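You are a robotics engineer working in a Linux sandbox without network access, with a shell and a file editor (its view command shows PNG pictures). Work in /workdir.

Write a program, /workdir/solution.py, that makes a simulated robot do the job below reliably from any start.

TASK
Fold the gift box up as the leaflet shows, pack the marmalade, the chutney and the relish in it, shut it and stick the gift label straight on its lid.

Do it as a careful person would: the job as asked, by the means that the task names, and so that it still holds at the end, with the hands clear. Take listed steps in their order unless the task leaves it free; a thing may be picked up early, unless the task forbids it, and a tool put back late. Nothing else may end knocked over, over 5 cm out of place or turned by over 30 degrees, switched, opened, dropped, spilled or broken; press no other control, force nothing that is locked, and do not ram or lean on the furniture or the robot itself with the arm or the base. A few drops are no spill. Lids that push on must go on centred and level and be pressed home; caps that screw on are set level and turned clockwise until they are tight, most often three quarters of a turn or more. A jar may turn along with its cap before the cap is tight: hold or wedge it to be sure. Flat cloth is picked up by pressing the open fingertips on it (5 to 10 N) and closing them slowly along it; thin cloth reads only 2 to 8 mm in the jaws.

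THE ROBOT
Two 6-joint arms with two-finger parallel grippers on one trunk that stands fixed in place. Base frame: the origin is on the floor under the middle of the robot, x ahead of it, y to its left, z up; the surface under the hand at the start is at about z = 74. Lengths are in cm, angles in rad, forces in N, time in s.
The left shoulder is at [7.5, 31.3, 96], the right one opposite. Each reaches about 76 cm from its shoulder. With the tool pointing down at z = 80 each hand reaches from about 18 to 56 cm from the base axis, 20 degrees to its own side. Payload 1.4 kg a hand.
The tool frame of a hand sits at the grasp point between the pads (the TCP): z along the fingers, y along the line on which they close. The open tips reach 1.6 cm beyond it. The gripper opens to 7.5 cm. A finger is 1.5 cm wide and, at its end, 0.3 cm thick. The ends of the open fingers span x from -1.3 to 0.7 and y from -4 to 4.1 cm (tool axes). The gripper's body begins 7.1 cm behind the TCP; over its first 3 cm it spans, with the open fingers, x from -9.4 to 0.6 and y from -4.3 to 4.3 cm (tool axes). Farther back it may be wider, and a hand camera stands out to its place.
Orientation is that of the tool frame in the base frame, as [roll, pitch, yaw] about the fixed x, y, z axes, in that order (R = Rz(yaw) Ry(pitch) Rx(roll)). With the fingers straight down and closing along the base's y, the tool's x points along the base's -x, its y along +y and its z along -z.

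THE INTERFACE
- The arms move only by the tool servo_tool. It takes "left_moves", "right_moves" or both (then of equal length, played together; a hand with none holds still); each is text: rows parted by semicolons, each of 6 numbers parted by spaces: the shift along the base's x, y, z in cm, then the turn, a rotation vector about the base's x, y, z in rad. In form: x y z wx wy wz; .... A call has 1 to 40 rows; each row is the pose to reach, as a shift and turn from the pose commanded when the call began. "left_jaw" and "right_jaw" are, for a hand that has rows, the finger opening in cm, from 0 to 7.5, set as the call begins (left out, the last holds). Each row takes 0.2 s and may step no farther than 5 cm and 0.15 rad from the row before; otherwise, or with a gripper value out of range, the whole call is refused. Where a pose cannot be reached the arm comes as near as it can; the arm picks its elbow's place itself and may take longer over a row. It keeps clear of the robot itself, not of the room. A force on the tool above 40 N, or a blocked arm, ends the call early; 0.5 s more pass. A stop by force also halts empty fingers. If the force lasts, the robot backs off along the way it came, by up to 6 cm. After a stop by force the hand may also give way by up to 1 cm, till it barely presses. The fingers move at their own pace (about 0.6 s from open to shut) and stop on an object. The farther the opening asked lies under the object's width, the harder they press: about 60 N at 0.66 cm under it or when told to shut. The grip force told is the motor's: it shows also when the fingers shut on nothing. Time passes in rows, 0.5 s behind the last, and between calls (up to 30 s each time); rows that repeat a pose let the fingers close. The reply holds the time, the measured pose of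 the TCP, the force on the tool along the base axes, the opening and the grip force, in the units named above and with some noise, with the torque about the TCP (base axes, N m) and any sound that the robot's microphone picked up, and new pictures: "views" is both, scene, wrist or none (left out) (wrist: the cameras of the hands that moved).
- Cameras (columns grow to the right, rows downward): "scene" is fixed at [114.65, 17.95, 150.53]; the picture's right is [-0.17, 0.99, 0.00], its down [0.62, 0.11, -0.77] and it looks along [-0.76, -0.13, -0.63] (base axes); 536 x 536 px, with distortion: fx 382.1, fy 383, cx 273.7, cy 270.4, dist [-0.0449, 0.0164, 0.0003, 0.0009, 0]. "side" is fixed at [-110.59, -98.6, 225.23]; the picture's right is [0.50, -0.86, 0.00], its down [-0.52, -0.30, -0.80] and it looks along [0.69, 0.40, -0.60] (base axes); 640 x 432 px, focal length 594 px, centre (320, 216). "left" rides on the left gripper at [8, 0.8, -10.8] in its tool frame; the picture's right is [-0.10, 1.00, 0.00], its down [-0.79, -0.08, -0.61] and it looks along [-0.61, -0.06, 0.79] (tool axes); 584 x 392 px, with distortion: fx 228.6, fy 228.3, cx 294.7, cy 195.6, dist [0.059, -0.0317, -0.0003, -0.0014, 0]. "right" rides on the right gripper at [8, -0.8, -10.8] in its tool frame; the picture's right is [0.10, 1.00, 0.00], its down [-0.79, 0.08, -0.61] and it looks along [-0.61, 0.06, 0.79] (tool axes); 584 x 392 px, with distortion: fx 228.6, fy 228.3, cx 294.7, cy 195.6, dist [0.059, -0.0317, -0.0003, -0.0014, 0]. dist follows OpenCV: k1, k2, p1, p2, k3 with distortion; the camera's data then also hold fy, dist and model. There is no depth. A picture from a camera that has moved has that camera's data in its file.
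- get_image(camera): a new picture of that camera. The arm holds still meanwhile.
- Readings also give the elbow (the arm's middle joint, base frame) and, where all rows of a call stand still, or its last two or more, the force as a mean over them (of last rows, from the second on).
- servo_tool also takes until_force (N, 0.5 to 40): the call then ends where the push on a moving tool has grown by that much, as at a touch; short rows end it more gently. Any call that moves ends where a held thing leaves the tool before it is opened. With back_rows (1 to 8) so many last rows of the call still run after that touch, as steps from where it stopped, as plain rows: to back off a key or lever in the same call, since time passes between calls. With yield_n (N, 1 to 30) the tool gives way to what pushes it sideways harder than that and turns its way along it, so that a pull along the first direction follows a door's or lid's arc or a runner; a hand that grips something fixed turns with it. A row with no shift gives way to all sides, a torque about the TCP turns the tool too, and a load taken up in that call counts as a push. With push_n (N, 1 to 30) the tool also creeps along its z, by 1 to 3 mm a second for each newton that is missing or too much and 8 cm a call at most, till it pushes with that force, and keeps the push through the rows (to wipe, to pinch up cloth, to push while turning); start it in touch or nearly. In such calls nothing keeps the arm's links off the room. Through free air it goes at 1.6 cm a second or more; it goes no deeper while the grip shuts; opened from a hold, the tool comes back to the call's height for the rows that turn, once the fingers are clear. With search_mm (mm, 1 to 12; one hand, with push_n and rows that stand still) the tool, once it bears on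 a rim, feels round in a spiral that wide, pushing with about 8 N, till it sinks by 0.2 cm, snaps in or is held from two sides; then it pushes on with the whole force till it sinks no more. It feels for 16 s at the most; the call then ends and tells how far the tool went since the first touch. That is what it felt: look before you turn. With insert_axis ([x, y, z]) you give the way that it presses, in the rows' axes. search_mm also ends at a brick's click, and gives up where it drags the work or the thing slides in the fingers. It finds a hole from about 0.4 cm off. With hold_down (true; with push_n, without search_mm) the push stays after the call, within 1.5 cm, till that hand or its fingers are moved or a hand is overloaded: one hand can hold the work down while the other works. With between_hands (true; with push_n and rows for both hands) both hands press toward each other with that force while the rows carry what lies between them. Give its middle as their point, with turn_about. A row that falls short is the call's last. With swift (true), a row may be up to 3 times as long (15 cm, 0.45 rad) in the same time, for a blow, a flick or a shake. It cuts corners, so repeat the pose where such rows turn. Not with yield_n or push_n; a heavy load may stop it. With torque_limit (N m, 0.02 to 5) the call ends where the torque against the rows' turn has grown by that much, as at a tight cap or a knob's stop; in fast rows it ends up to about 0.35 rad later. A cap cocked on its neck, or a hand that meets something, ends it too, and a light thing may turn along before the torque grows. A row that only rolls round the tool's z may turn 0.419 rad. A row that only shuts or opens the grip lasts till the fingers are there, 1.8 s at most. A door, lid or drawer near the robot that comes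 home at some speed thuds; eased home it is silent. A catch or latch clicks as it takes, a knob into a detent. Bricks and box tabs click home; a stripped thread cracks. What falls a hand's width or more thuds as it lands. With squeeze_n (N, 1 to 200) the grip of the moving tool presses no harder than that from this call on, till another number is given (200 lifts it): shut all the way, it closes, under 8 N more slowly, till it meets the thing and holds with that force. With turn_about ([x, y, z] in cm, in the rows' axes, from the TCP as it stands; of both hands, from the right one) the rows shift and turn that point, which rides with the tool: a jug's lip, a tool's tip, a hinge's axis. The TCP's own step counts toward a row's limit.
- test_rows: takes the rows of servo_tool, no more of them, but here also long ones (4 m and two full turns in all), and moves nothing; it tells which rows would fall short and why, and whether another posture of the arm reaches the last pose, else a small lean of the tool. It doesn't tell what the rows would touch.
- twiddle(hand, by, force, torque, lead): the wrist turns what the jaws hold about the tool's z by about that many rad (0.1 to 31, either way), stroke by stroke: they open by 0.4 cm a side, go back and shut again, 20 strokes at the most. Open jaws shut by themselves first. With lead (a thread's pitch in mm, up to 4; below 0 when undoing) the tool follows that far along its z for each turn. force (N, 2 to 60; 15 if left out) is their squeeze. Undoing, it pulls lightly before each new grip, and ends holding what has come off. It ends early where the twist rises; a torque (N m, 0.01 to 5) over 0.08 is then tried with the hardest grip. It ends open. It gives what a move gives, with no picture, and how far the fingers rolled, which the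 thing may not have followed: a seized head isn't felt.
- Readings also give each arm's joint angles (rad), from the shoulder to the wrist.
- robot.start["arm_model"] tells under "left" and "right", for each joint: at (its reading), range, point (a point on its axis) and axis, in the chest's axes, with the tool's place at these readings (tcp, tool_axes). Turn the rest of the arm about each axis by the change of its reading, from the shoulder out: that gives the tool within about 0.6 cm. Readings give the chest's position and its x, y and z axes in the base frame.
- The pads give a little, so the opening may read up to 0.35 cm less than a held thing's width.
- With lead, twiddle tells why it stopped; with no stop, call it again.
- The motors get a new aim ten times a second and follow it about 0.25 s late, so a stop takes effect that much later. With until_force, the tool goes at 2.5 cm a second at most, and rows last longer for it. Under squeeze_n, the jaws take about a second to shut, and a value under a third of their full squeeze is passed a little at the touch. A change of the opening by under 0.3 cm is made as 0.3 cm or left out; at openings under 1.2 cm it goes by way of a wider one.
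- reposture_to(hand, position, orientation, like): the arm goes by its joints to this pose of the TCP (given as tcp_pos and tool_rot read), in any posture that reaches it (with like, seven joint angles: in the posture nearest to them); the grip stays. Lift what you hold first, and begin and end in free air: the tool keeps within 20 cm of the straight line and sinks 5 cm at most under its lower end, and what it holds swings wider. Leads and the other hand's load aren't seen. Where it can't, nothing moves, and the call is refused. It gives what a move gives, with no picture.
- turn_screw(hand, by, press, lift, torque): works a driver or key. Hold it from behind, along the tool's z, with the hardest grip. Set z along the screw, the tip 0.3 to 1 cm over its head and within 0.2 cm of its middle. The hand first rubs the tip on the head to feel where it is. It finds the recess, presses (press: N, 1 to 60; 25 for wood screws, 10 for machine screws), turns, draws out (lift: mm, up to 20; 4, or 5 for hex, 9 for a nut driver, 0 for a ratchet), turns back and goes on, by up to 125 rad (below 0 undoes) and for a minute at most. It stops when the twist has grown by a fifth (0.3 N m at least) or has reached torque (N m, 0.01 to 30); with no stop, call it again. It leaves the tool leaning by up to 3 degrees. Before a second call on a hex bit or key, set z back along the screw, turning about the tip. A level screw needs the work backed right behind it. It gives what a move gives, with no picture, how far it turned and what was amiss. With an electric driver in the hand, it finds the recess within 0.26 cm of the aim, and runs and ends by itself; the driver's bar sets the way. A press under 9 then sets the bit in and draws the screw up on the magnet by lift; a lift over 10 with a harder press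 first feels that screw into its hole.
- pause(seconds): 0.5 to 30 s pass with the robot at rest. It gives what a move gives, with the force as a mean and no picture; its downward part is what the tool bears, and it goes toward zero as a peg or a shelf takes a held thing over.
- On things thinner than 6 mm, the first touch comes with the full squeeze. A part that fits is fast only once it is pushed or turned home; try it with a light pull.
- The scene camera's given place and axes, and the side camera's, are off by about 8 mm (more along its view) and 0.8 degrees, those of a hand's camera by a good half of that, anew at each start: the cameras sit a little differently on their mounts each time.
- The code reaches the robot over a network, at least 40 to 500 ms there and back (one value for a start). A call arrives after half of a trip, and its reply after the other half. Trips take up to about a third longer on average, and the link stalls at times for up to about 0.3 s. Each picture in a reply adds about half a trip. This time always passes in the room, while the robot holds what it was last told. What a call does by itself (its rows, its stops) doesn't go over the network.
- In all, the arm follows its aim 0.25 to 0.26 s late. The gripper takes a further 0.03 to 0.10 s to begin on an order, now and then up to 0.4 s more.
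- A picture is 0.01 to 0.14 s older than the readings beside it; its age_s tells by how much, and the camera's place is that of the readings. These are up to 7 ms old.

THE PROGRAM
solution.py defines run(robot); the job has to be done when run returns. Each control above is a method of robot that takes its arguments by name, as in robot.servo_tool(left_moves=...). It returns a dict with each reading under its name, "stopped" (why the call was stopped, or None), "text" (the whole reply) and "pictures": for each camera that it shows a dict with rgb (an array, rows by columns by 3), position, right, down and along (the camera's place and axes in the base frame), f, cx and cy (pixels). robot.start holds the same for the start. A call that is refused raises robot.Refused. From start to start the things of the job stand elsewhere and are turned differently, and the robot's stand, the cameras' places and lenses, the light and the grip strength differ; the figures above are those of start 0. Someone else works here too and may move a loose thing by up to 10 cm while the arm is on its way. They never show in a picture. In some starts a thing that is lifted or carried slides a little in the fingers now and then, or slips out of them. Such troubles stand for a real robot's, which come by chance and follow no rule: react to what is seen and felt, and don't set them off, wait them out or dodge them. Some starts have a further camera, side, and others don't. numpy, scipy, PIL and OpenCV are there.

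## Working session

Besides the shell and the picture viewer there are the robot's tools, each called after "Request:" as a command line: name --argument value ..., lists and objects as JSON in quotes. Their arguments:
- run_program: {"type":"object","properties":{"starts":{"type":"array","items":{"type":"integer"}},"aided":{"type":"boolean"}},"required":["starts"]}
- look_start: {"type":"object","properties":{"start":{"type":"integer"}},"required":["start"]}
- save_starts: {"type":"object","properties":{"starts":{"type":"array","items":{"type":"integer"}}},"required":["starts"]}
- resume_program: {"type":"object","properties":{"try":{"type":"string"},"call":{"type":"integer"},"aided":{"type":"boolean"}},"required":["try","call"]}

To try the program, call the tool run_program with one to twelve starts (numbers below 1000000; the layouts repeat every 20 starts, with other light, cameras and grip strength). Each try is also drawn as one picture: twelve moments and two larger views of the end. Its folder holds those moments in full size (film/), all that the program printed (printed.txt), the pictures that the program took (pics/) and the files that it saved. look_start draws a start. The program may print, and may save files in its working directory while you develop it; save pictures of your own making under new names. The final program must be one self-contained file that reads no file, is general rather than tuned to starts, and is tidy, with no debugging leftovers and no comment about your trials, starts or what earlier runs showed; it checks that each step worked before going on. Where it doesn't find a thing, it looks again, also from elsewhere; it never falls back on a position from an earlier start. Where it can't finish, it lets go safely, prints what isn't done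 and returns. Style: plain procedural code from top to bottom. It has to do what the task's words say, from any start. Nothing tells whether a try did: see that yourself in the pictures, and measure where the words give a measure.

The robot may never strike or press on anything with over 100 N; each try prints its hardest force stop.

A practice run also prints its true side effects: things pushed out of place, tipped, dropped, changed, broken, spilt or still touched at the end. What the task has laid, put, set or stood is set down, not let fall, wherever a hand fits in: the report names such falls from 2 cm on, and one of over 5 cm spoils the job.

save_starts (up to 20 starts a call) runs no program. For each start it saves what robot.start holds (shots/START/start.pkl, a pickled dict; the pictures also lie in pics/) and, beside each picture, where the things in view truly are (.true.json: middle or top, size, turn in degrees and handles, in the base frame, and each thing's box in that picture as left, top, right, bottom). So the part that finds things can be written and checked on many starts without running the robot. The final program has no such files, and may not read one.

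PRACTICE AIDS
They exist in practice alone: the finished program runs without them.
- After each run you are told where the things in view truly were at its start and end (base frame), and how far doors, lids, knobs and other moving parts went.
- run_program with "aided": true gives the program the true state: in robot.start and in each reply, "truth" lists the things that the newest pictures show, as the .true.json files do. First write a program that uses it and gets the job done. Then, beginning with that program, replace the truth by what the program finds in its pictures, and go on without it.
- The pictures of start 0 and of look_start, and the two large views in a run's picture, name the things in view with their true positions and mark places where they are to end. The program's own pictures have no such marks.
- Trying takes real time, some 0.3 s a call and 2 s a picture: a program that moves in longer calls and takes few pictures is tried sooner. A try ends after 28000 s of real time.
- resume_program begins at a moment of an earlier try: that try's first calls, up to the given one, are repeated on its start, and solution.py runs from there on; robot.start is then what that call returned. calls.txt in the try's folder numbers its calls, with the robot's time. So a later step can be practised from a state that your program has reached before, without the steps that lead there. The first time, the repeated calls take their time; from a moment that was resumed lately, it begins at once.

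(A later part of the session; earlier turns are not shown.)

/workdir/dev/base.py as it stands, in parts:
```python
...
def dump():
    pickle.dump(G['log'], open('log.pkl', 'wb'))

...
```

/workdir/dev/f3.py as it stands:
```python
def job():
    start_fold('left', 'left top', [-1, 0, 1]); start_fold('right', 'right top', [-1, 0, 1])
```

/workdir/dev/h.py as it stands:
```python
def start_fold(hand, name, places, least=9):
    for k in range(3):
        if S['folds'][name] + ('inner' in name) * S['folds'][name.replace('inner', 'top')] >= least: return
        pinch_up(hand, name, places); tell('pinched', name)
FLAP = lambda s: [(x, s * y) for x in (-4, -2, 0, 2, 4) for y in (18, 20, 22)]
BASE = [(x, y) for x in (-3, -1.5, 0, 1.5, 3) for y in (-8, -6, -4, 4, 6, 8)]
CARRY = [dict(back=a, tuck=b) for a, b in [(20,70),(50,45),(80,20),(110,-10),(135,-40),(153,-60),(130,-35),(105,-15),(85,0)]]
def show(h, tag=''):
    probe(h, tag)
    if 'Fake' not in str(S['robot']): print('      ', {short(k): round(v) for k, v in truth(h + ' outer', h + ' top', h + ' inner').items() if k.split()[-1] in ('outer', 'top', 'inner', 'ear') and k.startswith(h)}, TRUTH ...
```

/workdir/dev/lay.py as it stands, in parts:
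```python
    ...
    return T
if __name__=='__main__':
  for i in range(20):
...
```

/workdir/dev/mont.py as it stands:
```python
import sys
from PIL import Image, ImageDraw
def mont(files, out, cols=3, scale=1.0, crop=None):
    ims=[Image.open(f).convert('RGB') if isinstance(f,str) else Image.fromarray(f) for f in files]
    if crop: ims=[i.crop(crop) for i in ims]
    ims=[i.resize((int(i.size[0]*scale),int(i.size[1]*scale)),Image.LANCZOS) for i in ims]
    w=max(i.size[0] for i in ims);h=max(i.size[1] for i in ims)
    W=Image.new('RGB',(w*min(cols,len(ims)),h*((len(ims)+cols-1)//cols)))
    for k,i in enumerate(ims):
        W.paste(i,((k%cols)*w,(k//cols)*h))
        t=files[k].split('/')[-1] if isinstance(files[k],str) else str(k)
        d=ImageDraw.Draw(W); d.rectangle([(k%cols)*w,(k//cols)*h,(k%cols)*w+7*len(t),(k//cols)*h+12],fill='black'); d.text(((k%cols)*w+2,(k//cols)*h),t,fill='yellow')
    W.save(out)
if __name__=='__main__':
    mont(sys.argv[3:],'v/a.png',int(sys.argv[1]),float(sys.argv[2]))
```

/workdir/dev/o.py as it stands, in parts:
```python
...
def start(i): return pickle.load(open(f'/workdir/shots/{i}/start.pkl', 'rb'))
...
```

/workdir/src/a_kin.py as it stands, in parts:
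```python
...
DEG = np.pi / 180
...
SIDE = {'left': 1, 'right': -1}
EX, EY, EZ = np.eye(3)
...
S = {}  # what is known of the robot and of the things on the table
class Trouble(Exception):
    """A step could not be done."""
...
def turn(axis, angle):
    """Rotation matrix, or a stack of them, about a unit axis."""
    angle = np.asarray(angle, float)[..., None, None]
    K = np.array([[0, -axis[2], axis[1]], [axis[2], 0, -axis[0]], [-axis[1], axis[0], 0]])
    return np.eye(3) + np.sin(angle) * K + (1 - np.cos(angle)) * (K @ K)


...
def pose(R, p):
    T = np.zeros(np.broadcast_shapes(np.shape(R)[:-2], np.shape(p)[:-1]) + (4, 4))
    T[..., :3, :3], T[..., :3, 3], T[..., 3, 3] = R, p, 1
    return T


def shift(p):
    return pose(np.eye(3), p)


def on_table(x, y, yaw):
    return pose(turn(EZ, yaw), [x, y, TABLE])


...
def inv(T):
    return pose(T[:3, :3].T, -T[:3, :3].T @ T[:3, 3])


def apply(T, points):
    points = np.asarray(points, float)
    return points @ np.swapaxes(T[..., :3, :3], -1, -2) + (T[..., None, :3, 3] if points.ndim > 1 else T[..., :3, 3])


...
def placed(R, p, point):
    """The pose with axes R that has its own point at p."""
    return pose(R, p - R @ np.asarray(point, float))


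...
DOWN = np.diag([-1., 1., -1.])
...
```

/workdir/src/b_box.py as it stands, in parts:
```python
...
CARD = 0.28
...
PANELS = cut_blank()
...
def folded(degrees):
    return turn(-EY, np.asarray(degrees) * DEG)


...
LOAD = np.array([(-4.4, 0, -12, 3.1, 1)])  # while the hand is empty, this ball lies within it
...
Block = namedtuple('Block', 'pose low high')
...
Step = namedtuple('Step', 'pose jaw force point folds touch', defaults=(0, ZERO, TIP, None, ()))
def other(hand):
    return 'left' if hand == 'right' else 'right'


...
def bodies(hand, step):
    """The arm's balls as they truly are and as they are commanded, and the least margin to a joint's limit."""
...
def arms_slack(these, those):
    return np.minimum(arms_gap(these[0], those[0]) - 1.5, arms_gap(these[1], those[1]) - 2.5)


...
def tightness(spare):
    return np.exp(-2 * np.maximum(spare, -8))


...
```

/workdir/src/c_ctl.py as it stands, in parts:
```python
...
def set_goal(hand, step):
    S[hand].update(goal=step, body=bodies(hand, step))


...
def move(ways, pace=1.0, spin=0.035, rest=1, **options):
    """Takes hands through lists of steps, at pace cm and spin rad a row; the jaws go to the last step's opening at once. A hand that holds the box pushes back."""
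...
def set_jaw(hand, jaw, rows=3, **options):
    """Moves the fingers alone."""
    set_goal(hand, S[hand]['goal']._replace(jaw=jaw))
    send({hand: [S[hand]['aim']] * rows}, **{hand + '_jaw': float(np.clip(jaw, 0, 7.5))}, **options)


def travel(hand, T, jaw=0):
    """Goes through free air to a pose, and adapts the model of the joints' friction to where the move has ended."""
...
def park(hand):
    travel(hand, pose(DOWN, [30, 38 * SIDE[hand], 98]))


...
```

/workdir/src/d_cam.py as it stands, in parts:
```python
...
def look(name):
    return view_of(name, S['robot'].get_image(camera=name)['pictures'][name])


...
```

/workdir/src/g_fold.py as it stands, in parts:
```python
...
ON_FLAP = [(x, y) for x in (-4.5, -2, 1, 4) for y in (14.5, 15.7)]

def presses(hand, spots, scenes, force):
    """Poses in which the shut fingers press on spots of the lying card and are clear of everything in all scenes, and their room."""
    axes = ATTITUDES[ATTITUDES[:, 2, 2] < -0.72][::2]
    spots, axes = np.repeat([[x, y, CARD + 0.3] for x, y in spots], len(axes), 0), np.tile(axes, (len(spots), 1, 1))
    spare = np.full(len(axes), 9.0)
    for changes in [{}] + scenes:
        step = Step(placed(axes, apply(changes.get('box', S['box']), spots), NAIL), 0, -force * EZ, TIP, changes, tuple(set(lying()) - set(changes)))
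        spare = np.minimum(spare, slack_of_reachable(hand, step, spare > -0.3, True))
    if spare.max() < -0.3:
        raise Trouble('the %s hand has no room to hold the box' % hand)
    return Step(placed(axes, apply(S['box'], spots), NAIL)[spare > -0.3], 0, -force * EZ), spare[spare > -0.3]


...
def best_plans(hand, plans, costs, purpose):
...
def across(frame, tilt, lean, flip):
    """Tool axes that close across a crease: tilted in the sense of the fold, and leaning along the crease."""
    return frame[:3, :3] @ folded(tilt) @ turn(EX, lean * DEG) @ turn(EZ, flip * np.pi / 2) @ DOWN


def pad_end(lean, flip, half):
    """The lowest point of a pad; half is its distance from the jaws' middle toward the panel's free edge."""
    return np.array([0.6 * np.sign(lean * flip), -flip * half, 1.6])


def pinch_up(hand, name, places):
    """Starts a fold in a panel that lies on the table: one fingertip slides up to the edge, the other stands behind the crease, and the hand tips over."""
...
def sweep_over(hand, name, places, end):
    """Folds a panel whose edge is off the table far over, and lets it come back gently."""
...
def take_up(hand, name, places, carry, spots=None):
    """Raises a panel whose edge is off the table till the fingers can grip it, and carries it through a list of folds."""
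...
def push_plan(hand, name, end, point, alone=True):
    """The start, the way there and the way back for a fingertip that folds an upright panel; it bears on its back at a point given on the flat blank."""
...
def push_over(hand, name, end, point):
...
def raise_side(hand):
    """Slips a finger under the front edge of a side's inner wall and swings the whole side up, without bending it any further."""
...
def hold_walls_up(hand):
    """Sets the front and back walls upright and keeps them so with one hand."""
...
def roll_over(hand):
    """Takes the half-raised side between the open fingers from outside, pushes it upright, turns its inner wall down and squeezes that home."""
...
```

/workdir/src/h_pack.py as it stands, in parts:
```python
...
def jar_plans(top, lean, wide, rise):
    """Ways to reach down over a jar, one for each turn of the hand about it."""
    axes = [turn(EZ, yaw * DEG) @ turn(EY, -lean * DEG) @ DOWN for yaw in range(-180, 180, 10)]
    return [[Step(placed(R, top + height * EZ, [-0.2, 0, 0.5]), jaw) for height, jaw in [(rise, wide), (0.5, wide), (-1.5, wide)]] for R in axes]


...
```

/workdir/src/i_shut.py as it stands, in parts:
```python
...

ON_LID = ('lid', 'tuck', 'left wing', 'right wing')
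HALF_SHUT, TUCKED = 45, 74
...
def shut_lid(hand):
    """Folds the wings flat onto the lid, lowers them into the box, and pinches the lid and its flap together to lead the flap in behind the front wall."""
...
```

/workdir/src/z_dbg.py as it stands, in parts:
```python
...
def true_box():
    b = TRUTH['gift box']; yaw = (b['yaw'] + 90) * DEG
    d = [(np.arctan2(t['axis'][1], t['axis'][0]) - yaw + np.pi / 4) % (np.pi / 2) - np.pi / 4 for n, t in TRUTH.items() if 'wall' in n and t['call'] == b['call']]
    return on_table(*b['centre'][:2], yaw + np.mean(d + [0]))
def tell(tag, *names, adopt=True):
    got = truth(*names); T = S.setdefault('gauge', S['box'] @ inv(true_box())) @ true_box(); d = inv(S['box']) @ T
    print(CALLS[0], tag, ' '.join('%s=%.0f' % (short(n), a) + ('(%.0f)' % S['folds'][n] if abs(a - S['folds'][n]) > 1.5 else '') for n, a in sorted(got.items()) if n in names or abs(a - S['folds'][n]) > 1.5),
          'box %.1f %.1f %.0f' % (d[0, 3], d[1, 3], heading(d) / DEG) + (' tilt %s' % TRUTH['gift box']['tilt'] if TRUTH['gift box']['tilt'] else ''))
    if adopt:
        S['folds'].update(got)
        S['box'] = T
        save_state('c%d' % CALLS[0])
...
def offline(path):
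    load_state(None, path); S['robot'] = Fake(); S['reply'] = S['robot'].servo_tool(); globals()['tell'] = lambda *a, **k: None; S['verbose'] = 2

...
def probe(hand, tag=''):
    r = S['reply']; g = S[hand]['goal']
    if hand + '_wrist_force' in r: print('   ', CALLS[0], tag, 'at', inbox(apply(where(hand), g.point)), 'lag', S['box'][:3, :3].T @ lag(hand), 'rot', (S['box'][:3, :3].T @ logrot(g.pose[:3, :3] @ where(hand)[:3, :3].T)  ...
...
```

View /workdir/v/a.png

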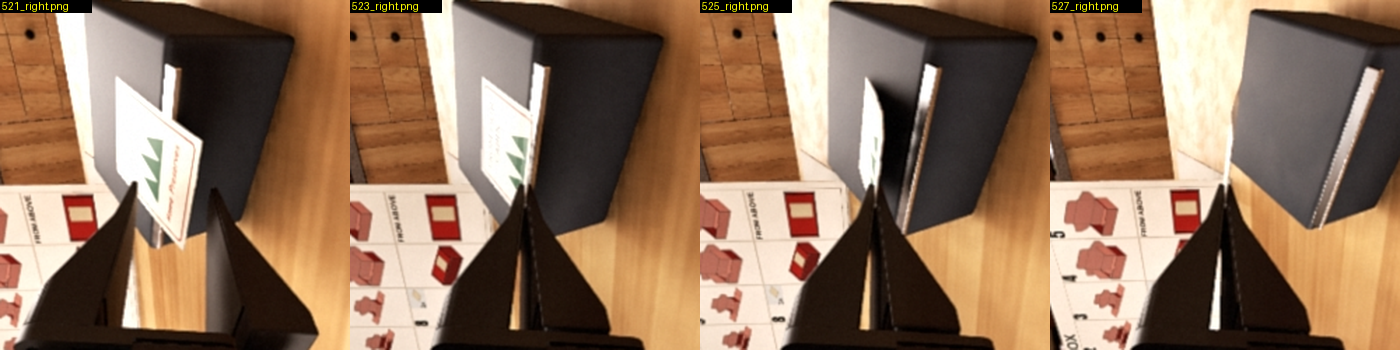

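```bash
cd /workdir && python3 - <<'E'
s=open('src/g_fold.py').read()
s=s.replace("def presses(hand, spots, scenes, force):","def presses(hand, spots, scenes, force, level=CARD):").replace("[[x, y, CARD + 0.3] for x, y in spots]","[[x, y, level + 0.3] for x, y in spots]")
open('src/g_fold.py','w').write(s)
E
cat > src/j_label.py <<'E'
# ---------------------------------------------------------------- the label
# The label's frame: in its middle, x toward the top of its lettering.

LABEL_LENGTH, LABEL_WIDTH, LABEL_LEVEL = 8.5, 6.0, 81.5
LABEL_SEAT = np.array([0.15, -2.2, 6.62])
PEEL_EDGE = pose(turn(EZ, np.pi), [-1.5, 0, 0])


def label_grip(label, stance, jaw, out=0, up=0, back=0):
    """The step in which the fingers reach over the near end of a label."""
    tilt, lean, flip = stance
    frame = label @ PEEL_EDGE
    tip = apply(frame, [out, 0, up] + (1.1 + back) * folded(tilt) @ EZ)
    return Step(placed(across(frame, tilt, lean, flip), tip, pad_end(lean, flip, 0)), jaw, touch=('lid',))


def take_label(hand):
    def plan(stance):
        grip = partial(label_grip, S['label'], stance)
        return [grip(3.5, back=4), grip(3.5), grip(0, -0.5, 3), grip(0, -1.5, 8)]
    choices = [(tilt, lean, flip) for tilt in (-45, -53, -60, -68) for lean in (-20, -10, 0, 10, 20) for flip in (1, -1)]
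    plans = [plan(stance) for stance in choices]
    steps = best_plans(hand, plans, [0.01 * tilt + 0.012 * abs(lean) for tilt, lean, _ in choices], 'take the label')[0][0]
    S['nip'] = next(stance for stance, plan in zip(choices, plans) if plan is steps)[1:]
    travel(hand, steps[0].pose, steps[0].jaw)
    move({hand: steps[1:2]}, pace=0.6); probe(hand, 'at')
    set_jaw(hand, 0, 1, squeeze_n=200); probe(hand, 'shut')
    move({hand: steps[2:]}, pace=0.5)


def stick_label(hand):
    helper, seat = other(hand), S['box'] @ shift(LABEL_SEAT)

    def plan(tilt):
        grip, slopes = partial(label_grip, seat, (tilt, *S['nip'])), np.array([1, 1, 0.5, 0]) * (90 + tilt) * DEG
        return [grip(0, 5.75 * (np.cos(a) - 1), 5.75 * np.sin(a) + up) for a, up in zip(slopes, (3, 0, 0, 0))] + [grip(1, up=0.3), grip(1, up=0.3, out=4)]
    tilts = range(-80, -44, 7)
    steps = best_plans(hand, [plan(tilt) for tilt in tilts], [0.01 * tilt for tilt in tilts], 'lay the label')[0][0]
    holds, spare = presses(helper, [LABEL_SEAT[:2] + [0.8, 0]], [], 8, LABEL_SEAT[2])
    room = np.min([arms_slack(bodies(helper, holds), bodies(hand, step)) for step in steps[3:]], 0)
    T = holds.pose[np.argmin(tightness(spare) + 3 * tightness(room / 3) + 0.7 * holds.pose[:, 2, 2])]
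    S[hand]['load'] = 6 * EZ
    travel(hand, steps[0].pose); label_now('above')
    S[hand]['load'] = LOAD[0, :3]
    move({hand: steps[1:4]}, pace=0.4); label_now('laid')
    travel(helper, shift(2 * EZ) @ T)
    move({helper: [Step(T), Step(T, force=holds.force)]}, pace=0.5); label_now('pressed')
    move({hand: steps[4:]}, pace=0.4); label_now('left'); probe(hand)
    park(hand)
    for x in (2.8, 0, -2.8):
        for y in (-1.7, 1.7):
            at = shift(S['box'][:3, :3] @ [x - 0.8, y, 0]) @ T
            move({helper: [Step(shift(1.8 * EZ) @ place) for place in (S[helper]['goal'].pose, at)] + [Step(at), Step(at, force=holds.force)]}, pace=0.8)
    move({helper: [Step(at), Step(shift(4 * EZ) @ at)]}); label_now('done')


E
cat >> dev/h.py <<'E'
def label_now(tag):
    if 'Fake' in str(S['robot']): return
    for c in ('scene', 'left', 'right'):
        look(c)
        if TRUTH.get('gift label', {}).get('call') == CALLS[0]: break
    t = TRUTH['gift label']; print(CALLS[0], tag, apply(inv(true_box()), t['centre']), t['yaw'] - TRUTH['gift box']['yaw'], t['tilt'], t['foot_top_z'], TRUTH['gift box']['centre'])
E
cat > dev/f1.py <<'E'
def job():
    S['label'] = L = S['gauge'] @ pose(turn(EZ, -20 * DEG), [41.8, -32, 81.5])
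    S['blocks']['feeder'] = Block(L, [-1.2, -6, -7.5], [9.8, 6, -0.4])
    S['verbose'] = 2
    park('left'); take_label('right'); tell('label'); stick_label('right'); park('left'); look('scene')
E
./go dev/f1.py 093_start9/c443 off 2>&1 | tail -4
```

```text
                         ^^^^^^^^^^^^^^^^^^^^
AttributeError: 'Fake' object has no attribute 'get_image'
  take the label r 1.38 (-3.4 -34.3 8.0 z+7-4-5 x-4-8+0) (-2.9 -34.5 11.0 z+7-4-5 x-4-8+0) (-3.4 -34.3 8.0 z+7-4-5 x-4-8+0)
  lay the label r 0.63 (-1.0 -2.2 10.8 z+7-0-6 x-0-9+0) (-2.2 -2.2 7.3 z+7-0-6 x-0-9+0) (-2.2 -2.2 7.3 z+7-0-6 x-0-9+0)
```

Request:
resume_program --try "093_start9" --call 443 --aided true

```text
start 9: the program crashed; ended at 1106 s after 12 calls; force stops 0; side effects: jam label is still touched; picture: runs/096_start9/film.png
truly, at the start (base frame, cm): gift box middle [35.3, 2.1, 74.1], turned -79.0 degrees; marmalade middle [43.5, 27.5, 76.7], turned 24.0 degrees; gift box inside top [35.7, 2.2, 74.3], turned -79.0 degrees; chutney middle [39.0, 34.4, 76.7], turned 33.0 degrees; relish middle [34.5, 41.2, 76.7], turned 42.0 degrees; gift label middle [41.8, -32.0, 81.5], turned -110.0 degrees; gift box front wall middle [26.6, 0.3, 74.1], turned to 0.0 degrees (shut 90.0, open 0.0); gift box right front ear middle [29.1, -11.4, 74.1], turned to -0.0 degrees (shut 90.0, open 0.0); gift box right outer wall middle [37.9, -10.8, 74.1], turned to -0.0 degrees (shut 90.0, open 0.0); gift box left front ear middle [24.3, 12.1, 74.1], turned to -0.0 degrees (shut 90.0, open 0.0); gift box right wall top middle [38.6, -14.3, 74.1], turned to 0.0 degrees (shut 90.0, open 0.0); gift box left inner wall middle [31.3, 21.9, 74.1], turned to 0.0 degrees (shut 90.0,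 open 0.0); gift box left outer wall middle [32.7, 14.9, 74.1], turned to -0.0 degrees (shut 90.0, open 0.0); gift box back wall middle [44.0, 3.8, 74.1], turned to -0.0 degrees (shut 90.0, open 0.0); gift box left wall top middle [32.0, 18.4, 74.1], turned to 0.0 degrees (shut 90.0, open 0.0); gift box right inner wall middle [39.3, -17.7, 74.1], turned to 0.0 degrees (shut 90.0, open 0.0)
truly, at the end (base frame, cm): gift box middle [38.7, 3.3, 74.1], turned -83.0 degrees; gift label middle [39.6, 0.7, 85.4], turned -83.0 degrees; gift box lid middle [38.8, 3.3, 80.4], turned to 91.5 degrees (shut 90.0, open 0.0); gift box right wall top middle [39.9, -6.1, 80.7], turned to 81.8 degrees (shut 90.0, open 0.0); gift box front wall middle [33.1, 2.6, 77.4], turned to 89.4 degrees (shut 90.0, open 0.0); gift box tuck flap middle [33.4, 2.7, 77.3], turned to 88.1 degrees (shut 90.0, open 0.0); gift box right lid wing middle [39.9, -4.8, 78.1], turned to 101.7 degrees (shut 90.0, open 0.0); gift box right inner wall middle [39.9, -5.8, 77.6], turned to 97.5 degrees (shut 90.0, open 0.0); gift box right front ear middle [36.8, -6.5, 77.3], turned to 89.5 degrees (shut 90.0, open 0.0); gift box right outer wall middle [39.9, -6.5, 77.4], turned to 89.6 degrees (shut 90.0, open 0.0); gift box back wall middle [44.3, 4.0, 77.4], turned to 90.9 degrees (shut 90.0, open 0.0); gift box left wall top middle [37.6, 12.8, 80.7], turned to 81.5 degrees (shut 90.0, open 0.0); gift box left inner wall middle [37.6, 12.4, 77.6], turned to 97.8 degrees (shut 90.0, open 0.0); gift box left outer wall middle [37.5, 13.1, 77.4], turned to 89.6 degrees (shut 90.0, open 0.0); jar tray middle [39.0, 34.3, 74.6], turned 33.0 degrees; label feeder middle [45.6, -33.4, 77.7], turned -110.0 degrees
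truly, parts that move: gift box front wall turns from 90 (shut) to 0 (open) degrees: 0 at the start, 0 to 89.4 on the way, 89.4 at the end; gift box right front ear turns from 90 (shut) to 0 (open) degrees: -0 at the start, -0 to 89.5 on the way, 89.5 at the end; gift box right outer wall turns from 90 (shut) to 0 (open) degrees: -0 at the start, -0 to 89.6 on the way, 89.6 at the end; gift box left front ear turns from 90 (shut) to 0 (open) degrees: -0 at the start, -0 to -0 on the way, -0 at the end; gift box right wall top turns from 90 (shut) to 0 (open) degrees: 0 at the start, 0 to 81.8 on the way, 81.8 at the end; gift box left inner wall turns from 90 (shut) to 0 (open) degrees: 0 at the start, 0 to 97.8 on the way, 97.8 at the end; gift box left outer wall turns from 90 (shut) to 0 (open) degrees: -0 at the start, -0 to 89.6 on the way, 89.6 at the end; gift box back wall turns from 90 (shut) to 0 (open) degrees: -0 at the start, -0 to 90.9 on the way, 90.9 at the end
  take the label r 1.38 (-3.4 -34.3 8.0 z+7-4-5 x-4-8+0) (-2.9 -34.5 11.0 z+7-4-5 x-4-8+0) (-3.4 -34.3 8.0 z+7-4-5 x-4-8+0)
    449 at at [ -3.1  -34.06   8.03] lag [-0.27 -0.24  0.02] rot [-0.  0. -1.] F [-3.  2.  3.] gap 3.5 0.1
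    450 shut at [ -2.96 -34.08   8.23] lag [-0.41 -0.22 -0.18] rot [-0.  1. -0.] F [-2.  1.  3.] gap 0.02 60.7
452 label  box 0.0 0.0 -0
  lay the label r 0.63 (-1.0 -2.2 10.8 z+7-0-6 x-0-9+0) (-2.2 -2.2 7.3 z+7-0-6 x-0-9+0) (-2.2 -2.2 7.3 z+7-0-6 x-0-9+0)
Traceback (most recent call last):
  File "solution.py", line 1296, in run
    def run(robot): resume(robot, job)
                    ~~~~~~^^^^^^^^^^^^
  File "solution.py", line 1267, in resume
    try: job()
         ~~~^^
  File "solution.py", line 1294, in job
    park('left'); take_label('right'); tell('label'); stick_label('right'); park('left'); look('scene')
                                                      ~~~~~~~~~~~^^^^^^^^^
  File "solution.py", line 1161, in stick_label
    travel(hand, steps[0].pose); label_now('above')
                                 ~~~~~~~~~^^^^^^^^^
  File "solution.py", line 1287, in label_now
    look(c)
    ~~~~^^^
  File "solution.py", line 564, in look
    return view_of(name, S['robot'].get_image(camera=name)['pictures'][name])
  File "solution.py", line 559, in view_of
    T = where(name) @ S[name]['mount'] if name in SIDE else S['cameras'][name]
                                                            ~^^^^^^^^^^^
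KeyError: 'cameras'
```

```bash
cd /workdir && sed -i "s/        look(c)/        S['robot'].get_image(camera=c)/" dev/h.py && cat > dev/f1.py <<'E'
def job():
    stick_label('right'); park('left'); tell('end'); look('left')
E
./go dev/f1.py 096_start9/c452
```

```text
(no output)
```

Request:
resume_program --try "096_start9" --call 452 --aided true

```text
start 9: the program ran to its end; ended at 1157 s after 26 calls; force stops 0; side effects: none; picture: runs/097_start9/film.png
truly, at the start (base frame, cm): gift box middle [35.3, 2.1, 74.1], turned -79.0 degrees; marmalade middle [43.5, 27.5, 76.7], turned 24.0 degrees; gift box inside top [35.7, 2.2, 74.3], turned -79.0 degrees; chutney middle [39.0, 34.4, 76.7], turned 33.0 degrees; relish middle [34.5, 41.2, 76.7], turned 42.0 degrees; gift label middle [41.8, -32.0, 81.5], turned -110.0 degrees; gift box front wall middle [26.6, 0.3, 74.1], turned to 0.0 degrees (shut 90.0, open 0.0); gift box right front ear middle [29.1, -11.4, 74.1], turned to -0.0 degrees (shut 90.0, open 0.0); gift box right outer wall middle [37.9, -10.8, 74.1], turned to -0.0 degrees (shut 90.0, open 0.0); gift box left front ear middle [24.3, 12.1, 74.1], turned to -0.0 degrees (shut 90.0, open 0.0); gift box right wall top middle [38.6, -14.3, 74.1], turned to 0.0 degrees (shut 90.0, open 0.0); gift box left inner wall middle [31.3, 21.9, 74.1], turned to 0.0 degrees (shut 90.0, open 0.0); gift box left outer wall middle [32.7, 14.9, 74.1], turned to -0.0 degrees (shut 90.0, open 0.0); gift box back wall middle [44.0, 3.8, 74.1], turned to -0.0 degrees (shut 90.0, open 0.0); gift box left wall top middle [32.0, 18.4, 74.1], turned to 0.0 degrees (shut 90.0, open 0.0); gift box right inner wall middle [39.3, -17.7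, 74.1], turned to 0.0 degrees (shut 90.0, open 0.0)
truly, at the end (base frame, cm): gift box middle [38.7, 3.3, 74.1], turned -83.0 degrees; gift label middle [39.5, 0.4, 80.6], turned -84.0 degrees; label feeder middle [45.6, -33.4, 77.7], turned -110.0 degrees; jar tray middle [39.0, 34.3, 74.6], turned 33.0 degrees; gift box left wall top middle [37.6, 12.8, 80.7], turned to 81.5 degrees (shut 90.0, open 0.0); gift box left outer wall middle [37.6, 13.1, 77.4], turned to 89.6 degrees (shut 90.0, open 0.0); gift box left inner wall middle [37.7, 12.4, 77.6], turned to 97.8 degrees (shut 90.0, open 0.0); gift box right wall top middle [39.8, -6.1, 80.7], turned to 81.8 degrees (shut 90.0, open 0.0); gift box right outer wall middle [39.9, -6.4, 77.4], turned to 89.6 degrees (shut 90.0, open 0.0); gift box right inner wall middle [39.8, -5.7, 77.6], turned to 97.5 degrees (shut 90.0, open 0.0); gift box right lid wing middle [39.8, -4.8, 78.1], turned to 101.7 degrees (shut 90.0, open 0.0); gift box lid middle [38.8, 3.4, 80.4], turned to 91.2 degrees (shut 90.0, open 0.0); gift box front wall middle [33.1, 2.7, 77.4], turned to 89.2 degrees (shut 90.0, open 0.0); gift box tuck flap middle [33.4, 2.7, 77.3], turned to 88.4 degrees (shut 90.0, open 0.0); gift box back wall middle [44.3, 4.0, 77.4], turned to 91.2 degrees (shut 90.0, open 0.0)
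truly, parts that move: gift box front wall turns from 90 (shut) to 0 (open) degrees: 0 at the start, 0 to 89.4 on the way, 89.2 at the end; gift box right front ear turns from 90 (shut) to 0 (open) degrees: -0 at the start, -0 to -0 on the way, -0 at the end; gift box right outer wall turns from 90 (shut) to 0 (open) degrees: -0 at the start, -0 to 89.6 on the way, 89.6 at the end; gift box left front ear turns from 90 (shut) to 0 (open) degrees: -0 at the start, -0 to -0 on the way, -0 at the end; gift box right wall top turns from 90 (shut) to 0 (open) degrees: 0 at the start, 0 to 81.8 on the way, 81.8 at the end; gift box left inner wall turns from 90 (shut) to 0 (open) degrees: 0 at the start, 0 to 97.8 on the way, 97.8 at the end; gift box left outer wall turns from 90 (shut) to 0 (open) degrees: -0 at the start, -0 to 89.6 on the way, 89.6 at the end; gift box back wall turns from 90 (shut) to 0 (open) degrees: -0 at the start, -0 to 91.2 on the way, 91.2 at the end
  lay the label r 0.63 (-1.0 -2.2 10.8 z+7-0-6 x-0-9+0) (-2.2 -2.2 7.3 z+7-0-6 x-0-9+0) (-2.2 -2.2 7.3 z+7-0-6 x-0-9+0)
455 above [ 0.58 -2.69 11.4 ] 1.0 44 [82.5, 88.3] [38.7, 3.3, 74.1]
457 laid [ 0.74 -3.01  7.4 ] 0.0 2 [80.5, 82.3] [38.7, 3.3, 74.1]
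461 pressed [ 0.73 -3.11  7.4 ] -1.0 2 [80.5, 82.3] [38.7, 3.4, 74.1]
463 left [ 0.44 -2.98  6.7 ] -1.0 2 [80.5, 80.9] [38.7, 3.3, 74.1]
    463  at [-6.19 -2.44  7.59] lag [-0.02  0.24  0.01] rot [0. 0. 0.] F [ 2.  4. -4.] gap 1.04 0.0
474 done [ 0.44 -2.98  6.6 ] -1.0 2 [80.4, 80.8] [38.7, 3.3, 74.1]
477 end  box 0.0 0.0 0
```

```bash
cd /workdir; python3 -c "
from PIL import Image
im=Image.open('runs/097_start9/film.png'); print(im.size); w,h=im.size; im.crop((0,int(h*.55),w,h)).save('v/a.png')"
```

```text
(1280, 1000)
```

View /workdir/v/a.png

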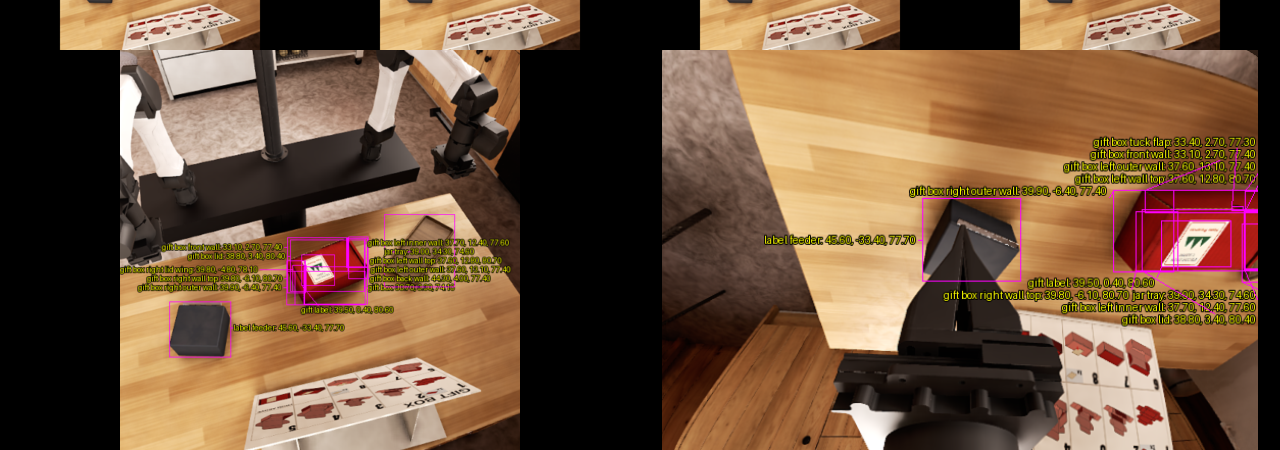

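```bash
cd /workdir && cat dev/vis.py dev/cal.py; sed -n '/^def begin/,/^def /p' dev/ctl.py
```

```text
CARD = 0.28
HALF = [(-11.1, 0), (-11.4, .7), (-12.1, 1.0), (-12.1, 9.5), (-11.9, 9.5), (-11.78, 12.1), (-10.27, 14.67), (-6.5, 14.67), (-6.1, 14.25), (-5.77, 14.25),
        (-5.77, 16.33), (-5.39, 16.33), (-5.39, 17), (-5.09, 23.2), (5.09, 23.2), (5.39, 17), (5.39, 16.33), (5.77, 16.33), (5.77, 14.25), (6.1, 14.25), (6.5, 14.67), (10.27, 14.67),
        (11.78, 12.1), (11.9, 9.5), (12.13, 9.5), (12.4, 8.72), (12.85, 10.45), (13.9, 11.93), (15.4, 13.15), (17.1, 14.25), (20.42, 14.25), (22.4, 8.72), (23.13, 8.72),
        (23.13, 8.25), (26.9, 8.25), (27.9, 7.98), (28.63, 7.25), (28.9, 6.25), (28.9, 0)]
OUTLINE = np.array(HALF + [(x, -y) for x, y in HALF[-2:0:-1]])

def edge_samples(poly, gap=0.6, least=1.2, trim=0.35):
    """Points along a polygon's longer edges, with outward normals and edge numbers."""
    P, N, I = [], [], []
    turn = np.sign(np.sum(poly[:, 0] * np.roll(poly[:, 1], -1) - poly[:, 1] * np.roll(poly[:, 0], -1)))
    for i, (a, b) in enumerate(zip(poly, np.roll(poly, -1, 0))):
        L = np.linalg.norm(b - a)
        if L < least: continue
        t = (b - a) / L
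        for s in np.linspace(trim, L - trim, max(2, int(L / gap))):
            P.append(a + s * t); N.append(turn * np.array([t[1], -t[0]])); I.append(i)
    return np.array(P), np.array(N), np.array(I)

def redness(rgb):
    f = cv2.GaussianBlur(rgb.astype(np.float32), (0, 0), 0.6)
    return (f[..., 0] - f[..., 1]) / (f[..., 0] + f[..., 1] + 25), f

def sample(im, uv):
    uv = uv.astype(np.float32)
    return cv2.remap(im, uv[..., 0] - .5, uv[..., 1] - .5, cv2.INTER_LINEAR, borderMode=cv2.BORDER_REPLICATE)

def red_mask(rgb):
    red, f = redness(rgb)
    return (red > 0.36) & (f[..., 1] - f[..., 2] < 0.16 * (f[..., 0] - f[..., 2]) + 4)

def nudge(T, x): return T @ pose(rotvec(x[3:]), x[:3])

def blank_edges(p, C, reach):
    """Where the flat blank's outline shows in a picture, for a camera at C in the blank's frame."""
    P, N, I = edge_samples(OUTLINE)
    keep = ~((np.abs(P[:, 1]) > 23) & (np.abs(np.abs(P[:, 0]) - 3) < 1.4))
    P, N, I = P[keep], N[keep], I[keep]
    facing = ((C[:2, 3] - P) * N).sum(1) > 0
    X = np.c_[P, np.where(facing, 0, CARD)]
    uv = project(p, C, X)
    t = project(p, C, X + 0.1 * np.c_[-N[:, 1], N[:, 0], 0 * facing]) - uv
    n = np.c_[t[:, 1], -t[:, 0]] / (np.linalg.norm(t, axis=1)[:, None] + 1e-9)
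    n *= np.sign(((project(p, C, X + 0.1 * np.c_[N, 0 * facing]) - uv) * n).sum(1))[:, None]
    red, f = redness(p['rgb'])
    s = np.arange(-reach - 4, reach + 4.01, 0.5)
    line = uv[:, None] + s[None, :, None] * n[:, None]
    r, g = sample(red, line), sample(f[..., 1], line)
    k = np.arange(8, len(s) - 8)
    inner, outer = (r[:, k - 6] + r[:, k - 8]) / 2, (r[:, k + 6] + r[:, k + 8]) / 2
    score = (r[:, k - 2] - r[:, k + 2]) * (inner > 0.36) * (outer < 0.3) * (g[:, k + 6] > g[:, k - 6] + 20) * (outer > 0.02) * (1 - 0.3 * np.abs(s[k]) / reach)
    best = k[score.argmax(1)]
    rows = np.arange(len(P))[:, None]
    w = sample((p['rgb'][..., 1].astype(np.float32) / 255) ** 2.2, line)[rows, best[:, None] + np.arange(-6, 7)]
    lo, hi = w[:, :2].mean(1), w[:, -2:].mean(1)
    frac = np.clip((w - lo[:, None]) / (hi - lo + 1e-6)[:, None], -0.3, 1.3)
    at = s[best] + 0.5 * (6.8 - frac.sum(1))
    found = uv + at[:, None] * n
    h, wd = red.shape
    ok = (score.max(1) > 0.08) & (found > 5).all(1) & (found < [wd - 5, h - 5]).all(1) & (apply(inv(C), X)[:, 2] > 3)
    return X[ok], found[ok], n[ok], I[ok], N[ok]

def fit_camera(p, C, reaches=(16, 10, 5, 3, 2)):
    for reach in reaches:
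        X, uv, n, I, N = blank_edges(p, C, reach)
        if len(X) < 25: return None
        def miss(x): return np.r_[((project(p, nudge(C, x), X) - uv) * n).sum(1), x[:3] / 3, x[3:] / 0.15]
        sol = least_squares(miss, np.zeros(6), loss='cauchy', f_scale=reach / 4)
        C = nudge(C, sol.x)
    return C, (X, uv, n, I, N), sol.fun[:-6]

def coarse_blank(views, yaws=np.arange(-75, 76, 3), xr=(5, 80), yr=(-65, 55), s=2):
    """Best match of the outline to the red seen on the table in (picture, camera pose) pairs."""
    xs, ys = np.arange(xr[0] - 32, xr[1] + 32, 1 / s), np.arange(yr[0] - 32, yr[1] + 32, 1 / s)
    X, Y = np.meshgrid(xs, ys, indexing='ij')
    pts = np.c_[X.ravel(), Y.ravel(), np.full(X.size, 74.2)]
    vote = np.zeros(X.shape, np.float32)
    for p, C in views:
        uv = project(p, C, pts).reshape(X.shape + (2,))
        h, w = p['rgb'].shape[:2]
        c = apply(inv(C), pts).reshape(X.shape + (3,))
        seen = (uv > 0).all(2) & (uv < [w, h]).all(2) & (c[..., 2] > 0.55 * np.hypot(c[..., 0], c[..., 1]))
        red, f = redness(p['rgb'])
        m = red_mask(p['rgb'])
        v = np.where(m, 1.0, np.where((red > 0.03) & (f[..., 1] > 70), -1.0, -0.1)).astype(np.float32)
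        vote += sample(v, uv) * seen
    best = (-1e9,)
    for yaw in yaws:
        o = OUTLINE @ rz(yaw * D)[:2, :2].T
        t = np.zeros((64 * s + 1,) * 2, np.uint8)
        cv2.fillPoly(t, [np.round((o[:, ::-1] + 32) * s * 16).astype(np.int32)], 1, shift=4)
        t = (t - 0.5 * (cv2.dilate(t, np.ones((3 * s + 1,) * 2, np.uint8)) - t)).astype(np.float32)
        m = cv2.matchTemplate(vote, t, cv2.TM_CCORR)
        i, j = np.unravel_index(m.argmax(), m.shape)
        if m[i, j] > best[0]: best = (m[i, j], pose(rz(yaw * D), [xs[i] + 32, ys[j] + 32, 74]))
    return best[1], best[0] / s / s
def view_pose(hand, eye, target, roll):
    """Tool pose whose camera, at eye, sees target above the fingers, with the last joint near roll."""
    d = unit(np.asarray(target, float) - eye)
    m = unit([-0.36, 0, 0.93])
    Rt = np.array([np.cross([0, 1, 0], m), [0, 1, 0], m]).T
    best = (0.5, None)
    for a in np.arange(-180, 180, 12) * D:
        x = unit(np.cross(np.cross(d, [np.cos(a), np.sin(a), 0]), d))
        R = np.array([x, np.cross(d, x), d]).T @ Rt.T
        T = pose(R, eye - R @ [8, 0, -10.8])
        q, margin = ik(hand, T)
        if margin > 0.12 and abs(q[5] - roll) < best[0]: best = (abs(q[5] - roll), T)
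    return best[1]

def pose_weight(p, C, edges):
    X, uv, n = edges[:3]
    def miss(C): return ((project(p, C, X) - uv) * n).sum(1)
    J = np.array([(miss(nudge(C, e * 1e-4)) - miss(C)) / 1e-4 for e in np.eye(6)]).T
    cov = np.linalg.inv(J.T @ J + 1e-6 * np.eye(6)) * 0.6 ** 2 + np.diag([0.04 ** 2] * 3 + [0.0015 ** 2] * 3)
    return np.linalg.cholesky(np.linalg.inv(cov)).T

def sight_blank(p, C, guess, spread=8):
    """The camera's pose in the frame of the flat blank, which lies near guess."""
    yaw = logrot(guess[:3, :3])[2] / D
    B, area = coarse_blank([(p, C)], yaw + np.arange(-12, 13, 2), guess[0, 3] + np.array([-spread, spread]), guess[1, 3] + np.array([-spread, spread]))
    fit = fit_camera(p, inv(B) @ C)
    if fit is None or len(fit[2]) < 70 or np.percentile(np.abs(fit[2]), 80) > 0.7: return None
    return fit[0], pose_weight(p, *fit[:2])

def solve_arms(sights, guess):
    """Joint offsets, camera mounts and the blank's pose from the hand cameras' sights of the blank."""
    hands = list(SIDE)
    loads = [gravity(h, q) for h, q, C, W in sights]
    def unpack(x):
        return guess @ pose(rz(x[2]), [x[0], x[1], 0]), {h: (x[3 + 13 * i:9 + 13 * i], nudge(S[h]['mount0'], x[9 + 13 * i:15 + 13 * i]), FLEX * (1 + x[15 + 13 * i])) for i, h in enumerate(hands)}
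    def miss(x):
        B, arms = unpack(x)
        out = []
        for (h, q, C, W), load in zip(sights, loads):
            offset, mount, flex = arms[h]
            d = inv(B @ C) @ fk(h, q + offset + flex * load) @ mount
            out.append(W @ np.r_[d[:3, 3], logrot(d[:3, :3])])
        return np.r_[np.concatenate(out), x[3:] / np.tile(np.r_[[1.5 * D] * 3, [3 * D] * 3, .3, .3, .6, [0.35 * D] * 3, 0.4], 2)]
    sol = least_squares(miss, np.zeros(29), loss='soft_l1')
    B, arms = unpack(sol.x)
    for h in hands:
        S[h]['offset'], S[h]['mount'], S[h]['flex'] = arms[h]
        S[h]['goal'] = fk(h, S[h]['want'] + bend(h, S[h]['want']))
    print('calibration', np.sqrt(np.mean(sol.fun ** 2)), len(sights), B[:2, 3], logrot(B[:3, :3])[2] / D, sol.x[3:9] / D, sol.x[9:12], sol.x[16:22] / D, sol.x[22:25], sol.x[[15, 28]])
    return B

def swing(hand, T):
    """Poses along the straight line in the joints from the present goal to T."""
    a, b = ik(hand, S[hand]['goal'])[0], ik(hand, T)[0]
    return [fk(hand, a + (b - a) * t) for t in np.linspace(0, 1, 7)[1:]]

def parked(hand): return pose(tool(0), [30, 36 * SIDE[hand], 98])

def calibrate():
    p = S['robot'].start['pictures']['scene']
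    B, area = coarse_blank([(p, cam_pose(p))])
    sights = []
    for h in SIDE:
        S[h]['mount0'] = S[h]['mount']
        anchor(h, pose(tool(0), S[h]['goal'][:3, 3] + [0, 0, 1]))
    move(left=swing('left', parked('left')), right=swing('right', parked('right')), free=True, left_jaw=0, right_jaw=0)
    target = apply(B, [4, 0, 0])
    for h in SIDE:
        s = SIDE[h]
        for dx, dy, z, roll in [(0, 22, 100, -1.2), (-6, 12, 108, -0.6), (6, 8, 102, 0.3), (-8, 16, 98, 0.6), (-4, 4, 104, 1.5), (4, 18, 104, 1.2), (8, 24, 96, -1.6)]:
            for more in (0, 4, 8, 12):
                eye = np.array([max(target[0] + dx - more / 2, 24), target[1] + s * (dy + more), z])
                T = view_pose(h, eye, target, roll)
                if T is not None: break
            if T is None: continue
            p = move(**{h: swing(h, T)}, free=True, views='wrist')['pictures'][h]
            got = sight_blank(p, camera(h), B)
            if got: sights.append((h, motor_angles(h), *got))
        move(**{h: swing(h, parked(h))}, free=True)
    S['box'] = solve_arms(sights, B)
def begin(robot):
    S.update(robot=robot, reply=robot.start, log=[])
    for h in SIDE:
        q = motor_angles(h)
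        S[h] = dict(offset=np.zeros(6), flex=FLEX.copy(), mount=inv(read_pose(robot.start, h)) @ cam_pose(robot.start['pictures'][h]),
                    drag=DRAG.copy(), bias=np.zeros(6), way=np.zeros(6), want=q, aim=read_pose(robot.start, h), jaw=7.5, force=np.zeros(3), point=TIP)
        S[h]['goal'] = where(h)

def record(r, **kw):
```

```bash
cd /workdir; for r in 071_start9 090_start9 091_start9; do ls -l --time-style=full-iso runs/$r/pics/*.png runs/$r/film.png | awk '{print $7,$9}' | sort | sed -n '1p;2p;5p;$p'; ls runs/$r/pics/*.png | wc -l; tail -1 runs/$r/calls.txt | cut -c1-100; done; ls runs/091_start9 runs/091_start9/pics | head -20; python3 - <<'E'
import pickle,numpy as np
np.set_printoptions(precision=0,suppress=True)
for i in range(20):
    s=pickle.load(open(f'shots/{i}/start.pkl','rb')); p=s['pictures']
    print(i,*[f"{k} {np.array(p[k]['position'])} f{p[k]['f']:.0f} {p[k]['rgb'].shape[1::-1]}" for k in ('scene','side') if k in p], f"w f{p['left']['f']:.0f} {p['left']['rgb'].shape[1::-1]}")
E
```

```text
00:00:00.000000000 runs/071_start9/film.png
00:00:00.000000000 runs/071_start9/pics/094_scene.png
00:00:00.000000000 runs/071_start9/pics/137_scene.png
00:00:00.000000000 runs/071_start9/pics/229_scene.png
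17
187 561.2 s get_image
00:00:00.000000000 runs/090_start9/film.png
00:00:00.000000000 runs/090_start9/pics/393_scene.png
00:00:00.000000000 runs/090_start9/pics/426_scene.png
00:00:00.000000000 runs/090_start9/pics/439_scene.png
5
377 930.0 s get_image
00:00:00.000000000 runs/091_start9/film.png
00:00:00.000000000 runs/091_start9/pics/442_scene.png
00:00:00.000000000 runs/091_start9/pics/462_scene.png
00:00:00.000000000 runs/091_start9/pics/484_scene.png
14
419 1032.0 s get_image
runs/091_start9:
c405.pkl
c419.pkl
calls.txt
film
film.png
pics
printed.txt
solution.py

runs/091_start9/pics:
442_scene.json
442_scene.png
453_scene.json
453_scene.png
455_scene.json
455_scene.png
462_scene.json
462_scene.png
464_scene.json
0 scene [115.  18. 151.] f382 (536, 536) side [-111.  -99.  225.] f594 (640, 432) w f229 (584, 392)
1 scene [ 15. -73. 150.] f522 (536, 536) side [ 10.  23. 210.] f591 (640, 432) w f229 (584, 392)
2 scene [111.  16. 185.] f561 (536, 536) side [ -5. -18. 177.] f488 (640, 432) w f229 (584, 392)
3 scene [ 16. -85. 136.] f489 (536, 536) side [  6.   4. 175.] f501 (640, 432) w f229 (584, 392)
4 scene [103. -31. 157.] f421 (536, 536) side [ 13.  -3. 192.] f469 (640, 432) w f229 (584, 392)
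5 scene [ 19. -72. 140.] f509 (536, 536) side [  5.  26. 222.] f573 (640, 432) w f229 (584, 392)
6 scene [ 43. -85. 187.] f688 (536, 536) side [ 17. -26. 212.] f594 (640, 432) w f229 (584, 392)
7 scene [   9. -110.  160.] f691 (536, 536) side [ 48.   3. 191.] f467 (640, 432) w f229 (584, 392)
8 scene [ 98. -68. 141.] f462 (536, 536) side [ 21.  13. 187.] f498 (640, 432) w f229 (584, 392)
9 scene [ 91. -18. 167.] f490 (536, 536) side [ 15.   1. 183.] f561 (640, 432) w f229 (584, 392)
10 scene [ 32. -74. 151.] f464 (536, 536) side [ 41.  10. 222.] f437 (640, 432) w f229 (584, 392)
11 scene [ 20.  61. 168.] f552 (536, 536) side [ 13.  25. 219.] f594 (640, 432) w f229 (584, 392)
12 scene [ 32. -54. 166.] f460 (536, 536) side [ -2.  25. 183.] f482 (640, 432) w f229 (584, 392)
13 scene [ 14.  47. 167.] f517 (536, 536) side [ 12.   5. 218.] f594 (640, 432) w f229 (584, 392)
14 scene [ 94.  -8. 161.] f372 (536, 536) side [  6.   5. 179.] f451 (640, 432) w f229 (584, 392)
15 scene [ 18.  43. 172.] f453 (536, 536) side [ -2. -22. 186.] f420 (640, 432) w f229 (584, 392)
16 scene [125.  15. 181.] f627 (536, 536) side [ 17. -18. 187.] f375 (640, 432) w f229 (584, 392)
17 scene [-24. -96. 165.] f677 (536, 536) side [ 31.   7. 188.] f340 (640, 432) w f229 (584, 392)
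18 scene [-10. -86. 143.] f577 (536, 536) side [ 22.   8. 188.] f295 (640, 432) w f229 (584, 392)
19 scene [ 25. -78. 148.] f691 (536, 536) side [ 44.  25. 220.] f510 (640, 432) w f229 (584, 392)
```

```bash
cd /workdir && cat > dev/fmap.py <<'E'
import sys, io, contextlib, time, copy
exec(open('/workdir/dev/o.py').read())
s.offline('093_start9/c443')
ROOM = [9]
def say(tag, hand, spare, *a): ROOM[0] = min(ROOM[0], spare)
def chosen(hand, plans, spares, costs, purpose): ROOM[0] = min(ROOM[0], spares[:, costs.argmin()].min())
def mv(ways, **k):
    for h, st in ways.items():
        if st: set_goal(h, st[-1])
def tr(h, T, jaw=0):
    S[h]['holding'] = False; set_goal(h, Step(T, jaw))
    if arms_slack(S[h]['body'], S[other(h)]['body']) < -0.5: raise Trouble('arms')
nop = lambda *a, **k: None
for k, f in dict(say=say, chosen=chosen, move=mv, travel=tr, set_jaw=lambda h, j, *a, **k: set_goal(h, S[h]['goal']._replace(jaw=j)), where=lambda h: S[h]['goal'].pose, opening=lambda h: S[h]['goal'].jaw, peek=nop, probe=nop, watch=nop, show=nop, label_now=nop, print=nop).items(): setattr(s, k, f)
F0 = dict.fromkeys(PANELS, 0.)
F1 = {**F0, 'front': 13, 'tuck': 13, 'left inner': 13, 'right inner': 13}
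F2 = {**F1, 'front': 70}
F3 = {**F1, 'front': 66, 'back': 56, 'lid': 7, 'tuck': -16}
F4 = {**F3, 'front': 64, 'back': 52, **{n: 83 for n in PANELS if 'ear' in n}}
F5 = {**F4, 'front': 90, 'back': 90, 'lid': -18, 'right outer': 90, 'right top': 81, 'right inner': 98, 'right front ear': 90, 'right back ear': 90}
F6 = {**F5, **{k.replace('right', 'left'): v for k, v in F5.items() if 'right' in k}}
F7 = {**F6, 'lid': 91, 'tuck': 88, 'left wing': 102, 'right wing': 102}
def ears():
    for n, x in (('front', -8.3), ('back', 8.3)): push_over('left', 'left %s ear' % n, 155, (x, 13.3))
def first():
    raise_side('left'); S['folds']['left outer'] = 35; hold_walls_up('right'); push_plan('left', 'lid', -50, (21.5, 0), False); S['folds']['lid'] = -18; roll_over('left')
def second(): raise_side('left'); S['folds']['left outer'] = 35; roll_over('left')
def jars():
    for y in (-5.1, 5.1):
        for lean in (0, 15, 25, 35):
            r = ROOM[0]
            try: best_plans('left', jar_plans(apply(S['box'], [.5, y, 4.5]), lean, 5.2, 7), 0, ''); 
            except Trouble: pass
            if ROOM[0] > -.1: break
            if lean < 35: ROOM[0] = r
def label():
    for f in (1, -1): S['nip'] = (0, f); reset(S['box'], F7); stick_label('right')
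STAGES = dict(pinch_side=(F0, lambda: pinch_up('left', 'left inner', [-1, 0, 1])), pinch_front=(F0, lambda: pinch_up('left', 'front', [-6, -3, 3, 6])), pinch_tuck=(F0, lambda: pinch_up('left', 'tuck', [0, 3, 5.5])),
              sweep=(F1, lambda: sweep_over('left', 'front', [-6, -3, 3], 148)), carry=(F2, lambda: take_up('left', 'tuck', [0, 3, 5.5], CARRY, ON_FLAP)), ears=(F3, ears), first=(F4, first), second=(F5, second),
              jars=(F6, jars), shut=(F6, lambda: shut_lid('left')), label=(F7, label))
def reset(box, folds, blocks={}):
    S.update(box=box, folds=dict(folds), blocks=dict(blocks), worn={k: abs(v) * 2 for k, v in folds.items()})
    for h in SIDE: S[h].update(holding=False, laden=False, offset=np.zeros(6)); set_goal(h, Step(pose(DOWN, [30, 38 * SIDE[h], 98])))
def test(name, x, y, yaw, blocks={}):
    folds, f = STAGES[name]; reset(on_table(x, y, yaw * DEG), folds, blocks); ROOM[0] = 9
    try: f()
    except Trouble as e: return -1, str(e)
    return ROOM[0], ''
if __name__ == '__main__':
    if len(sys.argv) == 1:
        for n in STAGES:
            t = time.time(); print(n, test(n, *((34, 0, 20) if 'pinch' in n or n in ('sweep', 'carry') else (40, -3, 0))), '%.1f s' % (time.time() - t))
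    for n in sys.argv[1:]:
        pickle.dump({(x, y, a): test(n, x, y, a) for x in range(26, 51, 4) for y in range(-21, 22, 7) for a in range(-40, 41, 20)}, open('/workdir/v/map_%s.pkl' % n, 'wb'))
E
OMP_NUM_THREADS=1 python3 dev/fmap.py
```

```text
pinch_side (np.float64(0.3660157995914716), '') 0.1 s
pinch_front (np.float64(0.2982547114189259), '') 0.1 s
pinch_tuck (np.float64(0.4443113575430488), '') 0.1 s
sweep (-1, 'the hands have no room side by side') 6.0 s
carry (np.float64(0.5208218612770765), '') 14.2 s
ears (np.float64(0.5291440143646896), '') 8.0 s
first (np.float64(-0.15177194309985298), '') 4.5 s
second (np.float64(0.17839153329260393), '') 0.3 s
jars (np.float64(-0.18936544241189568), '') 0.1 s
shut (-1, 'the right hand has no room to fold its wing') 0.5 s
label (-1, 'the right hand has no room to lay the label') 0.0 s
```

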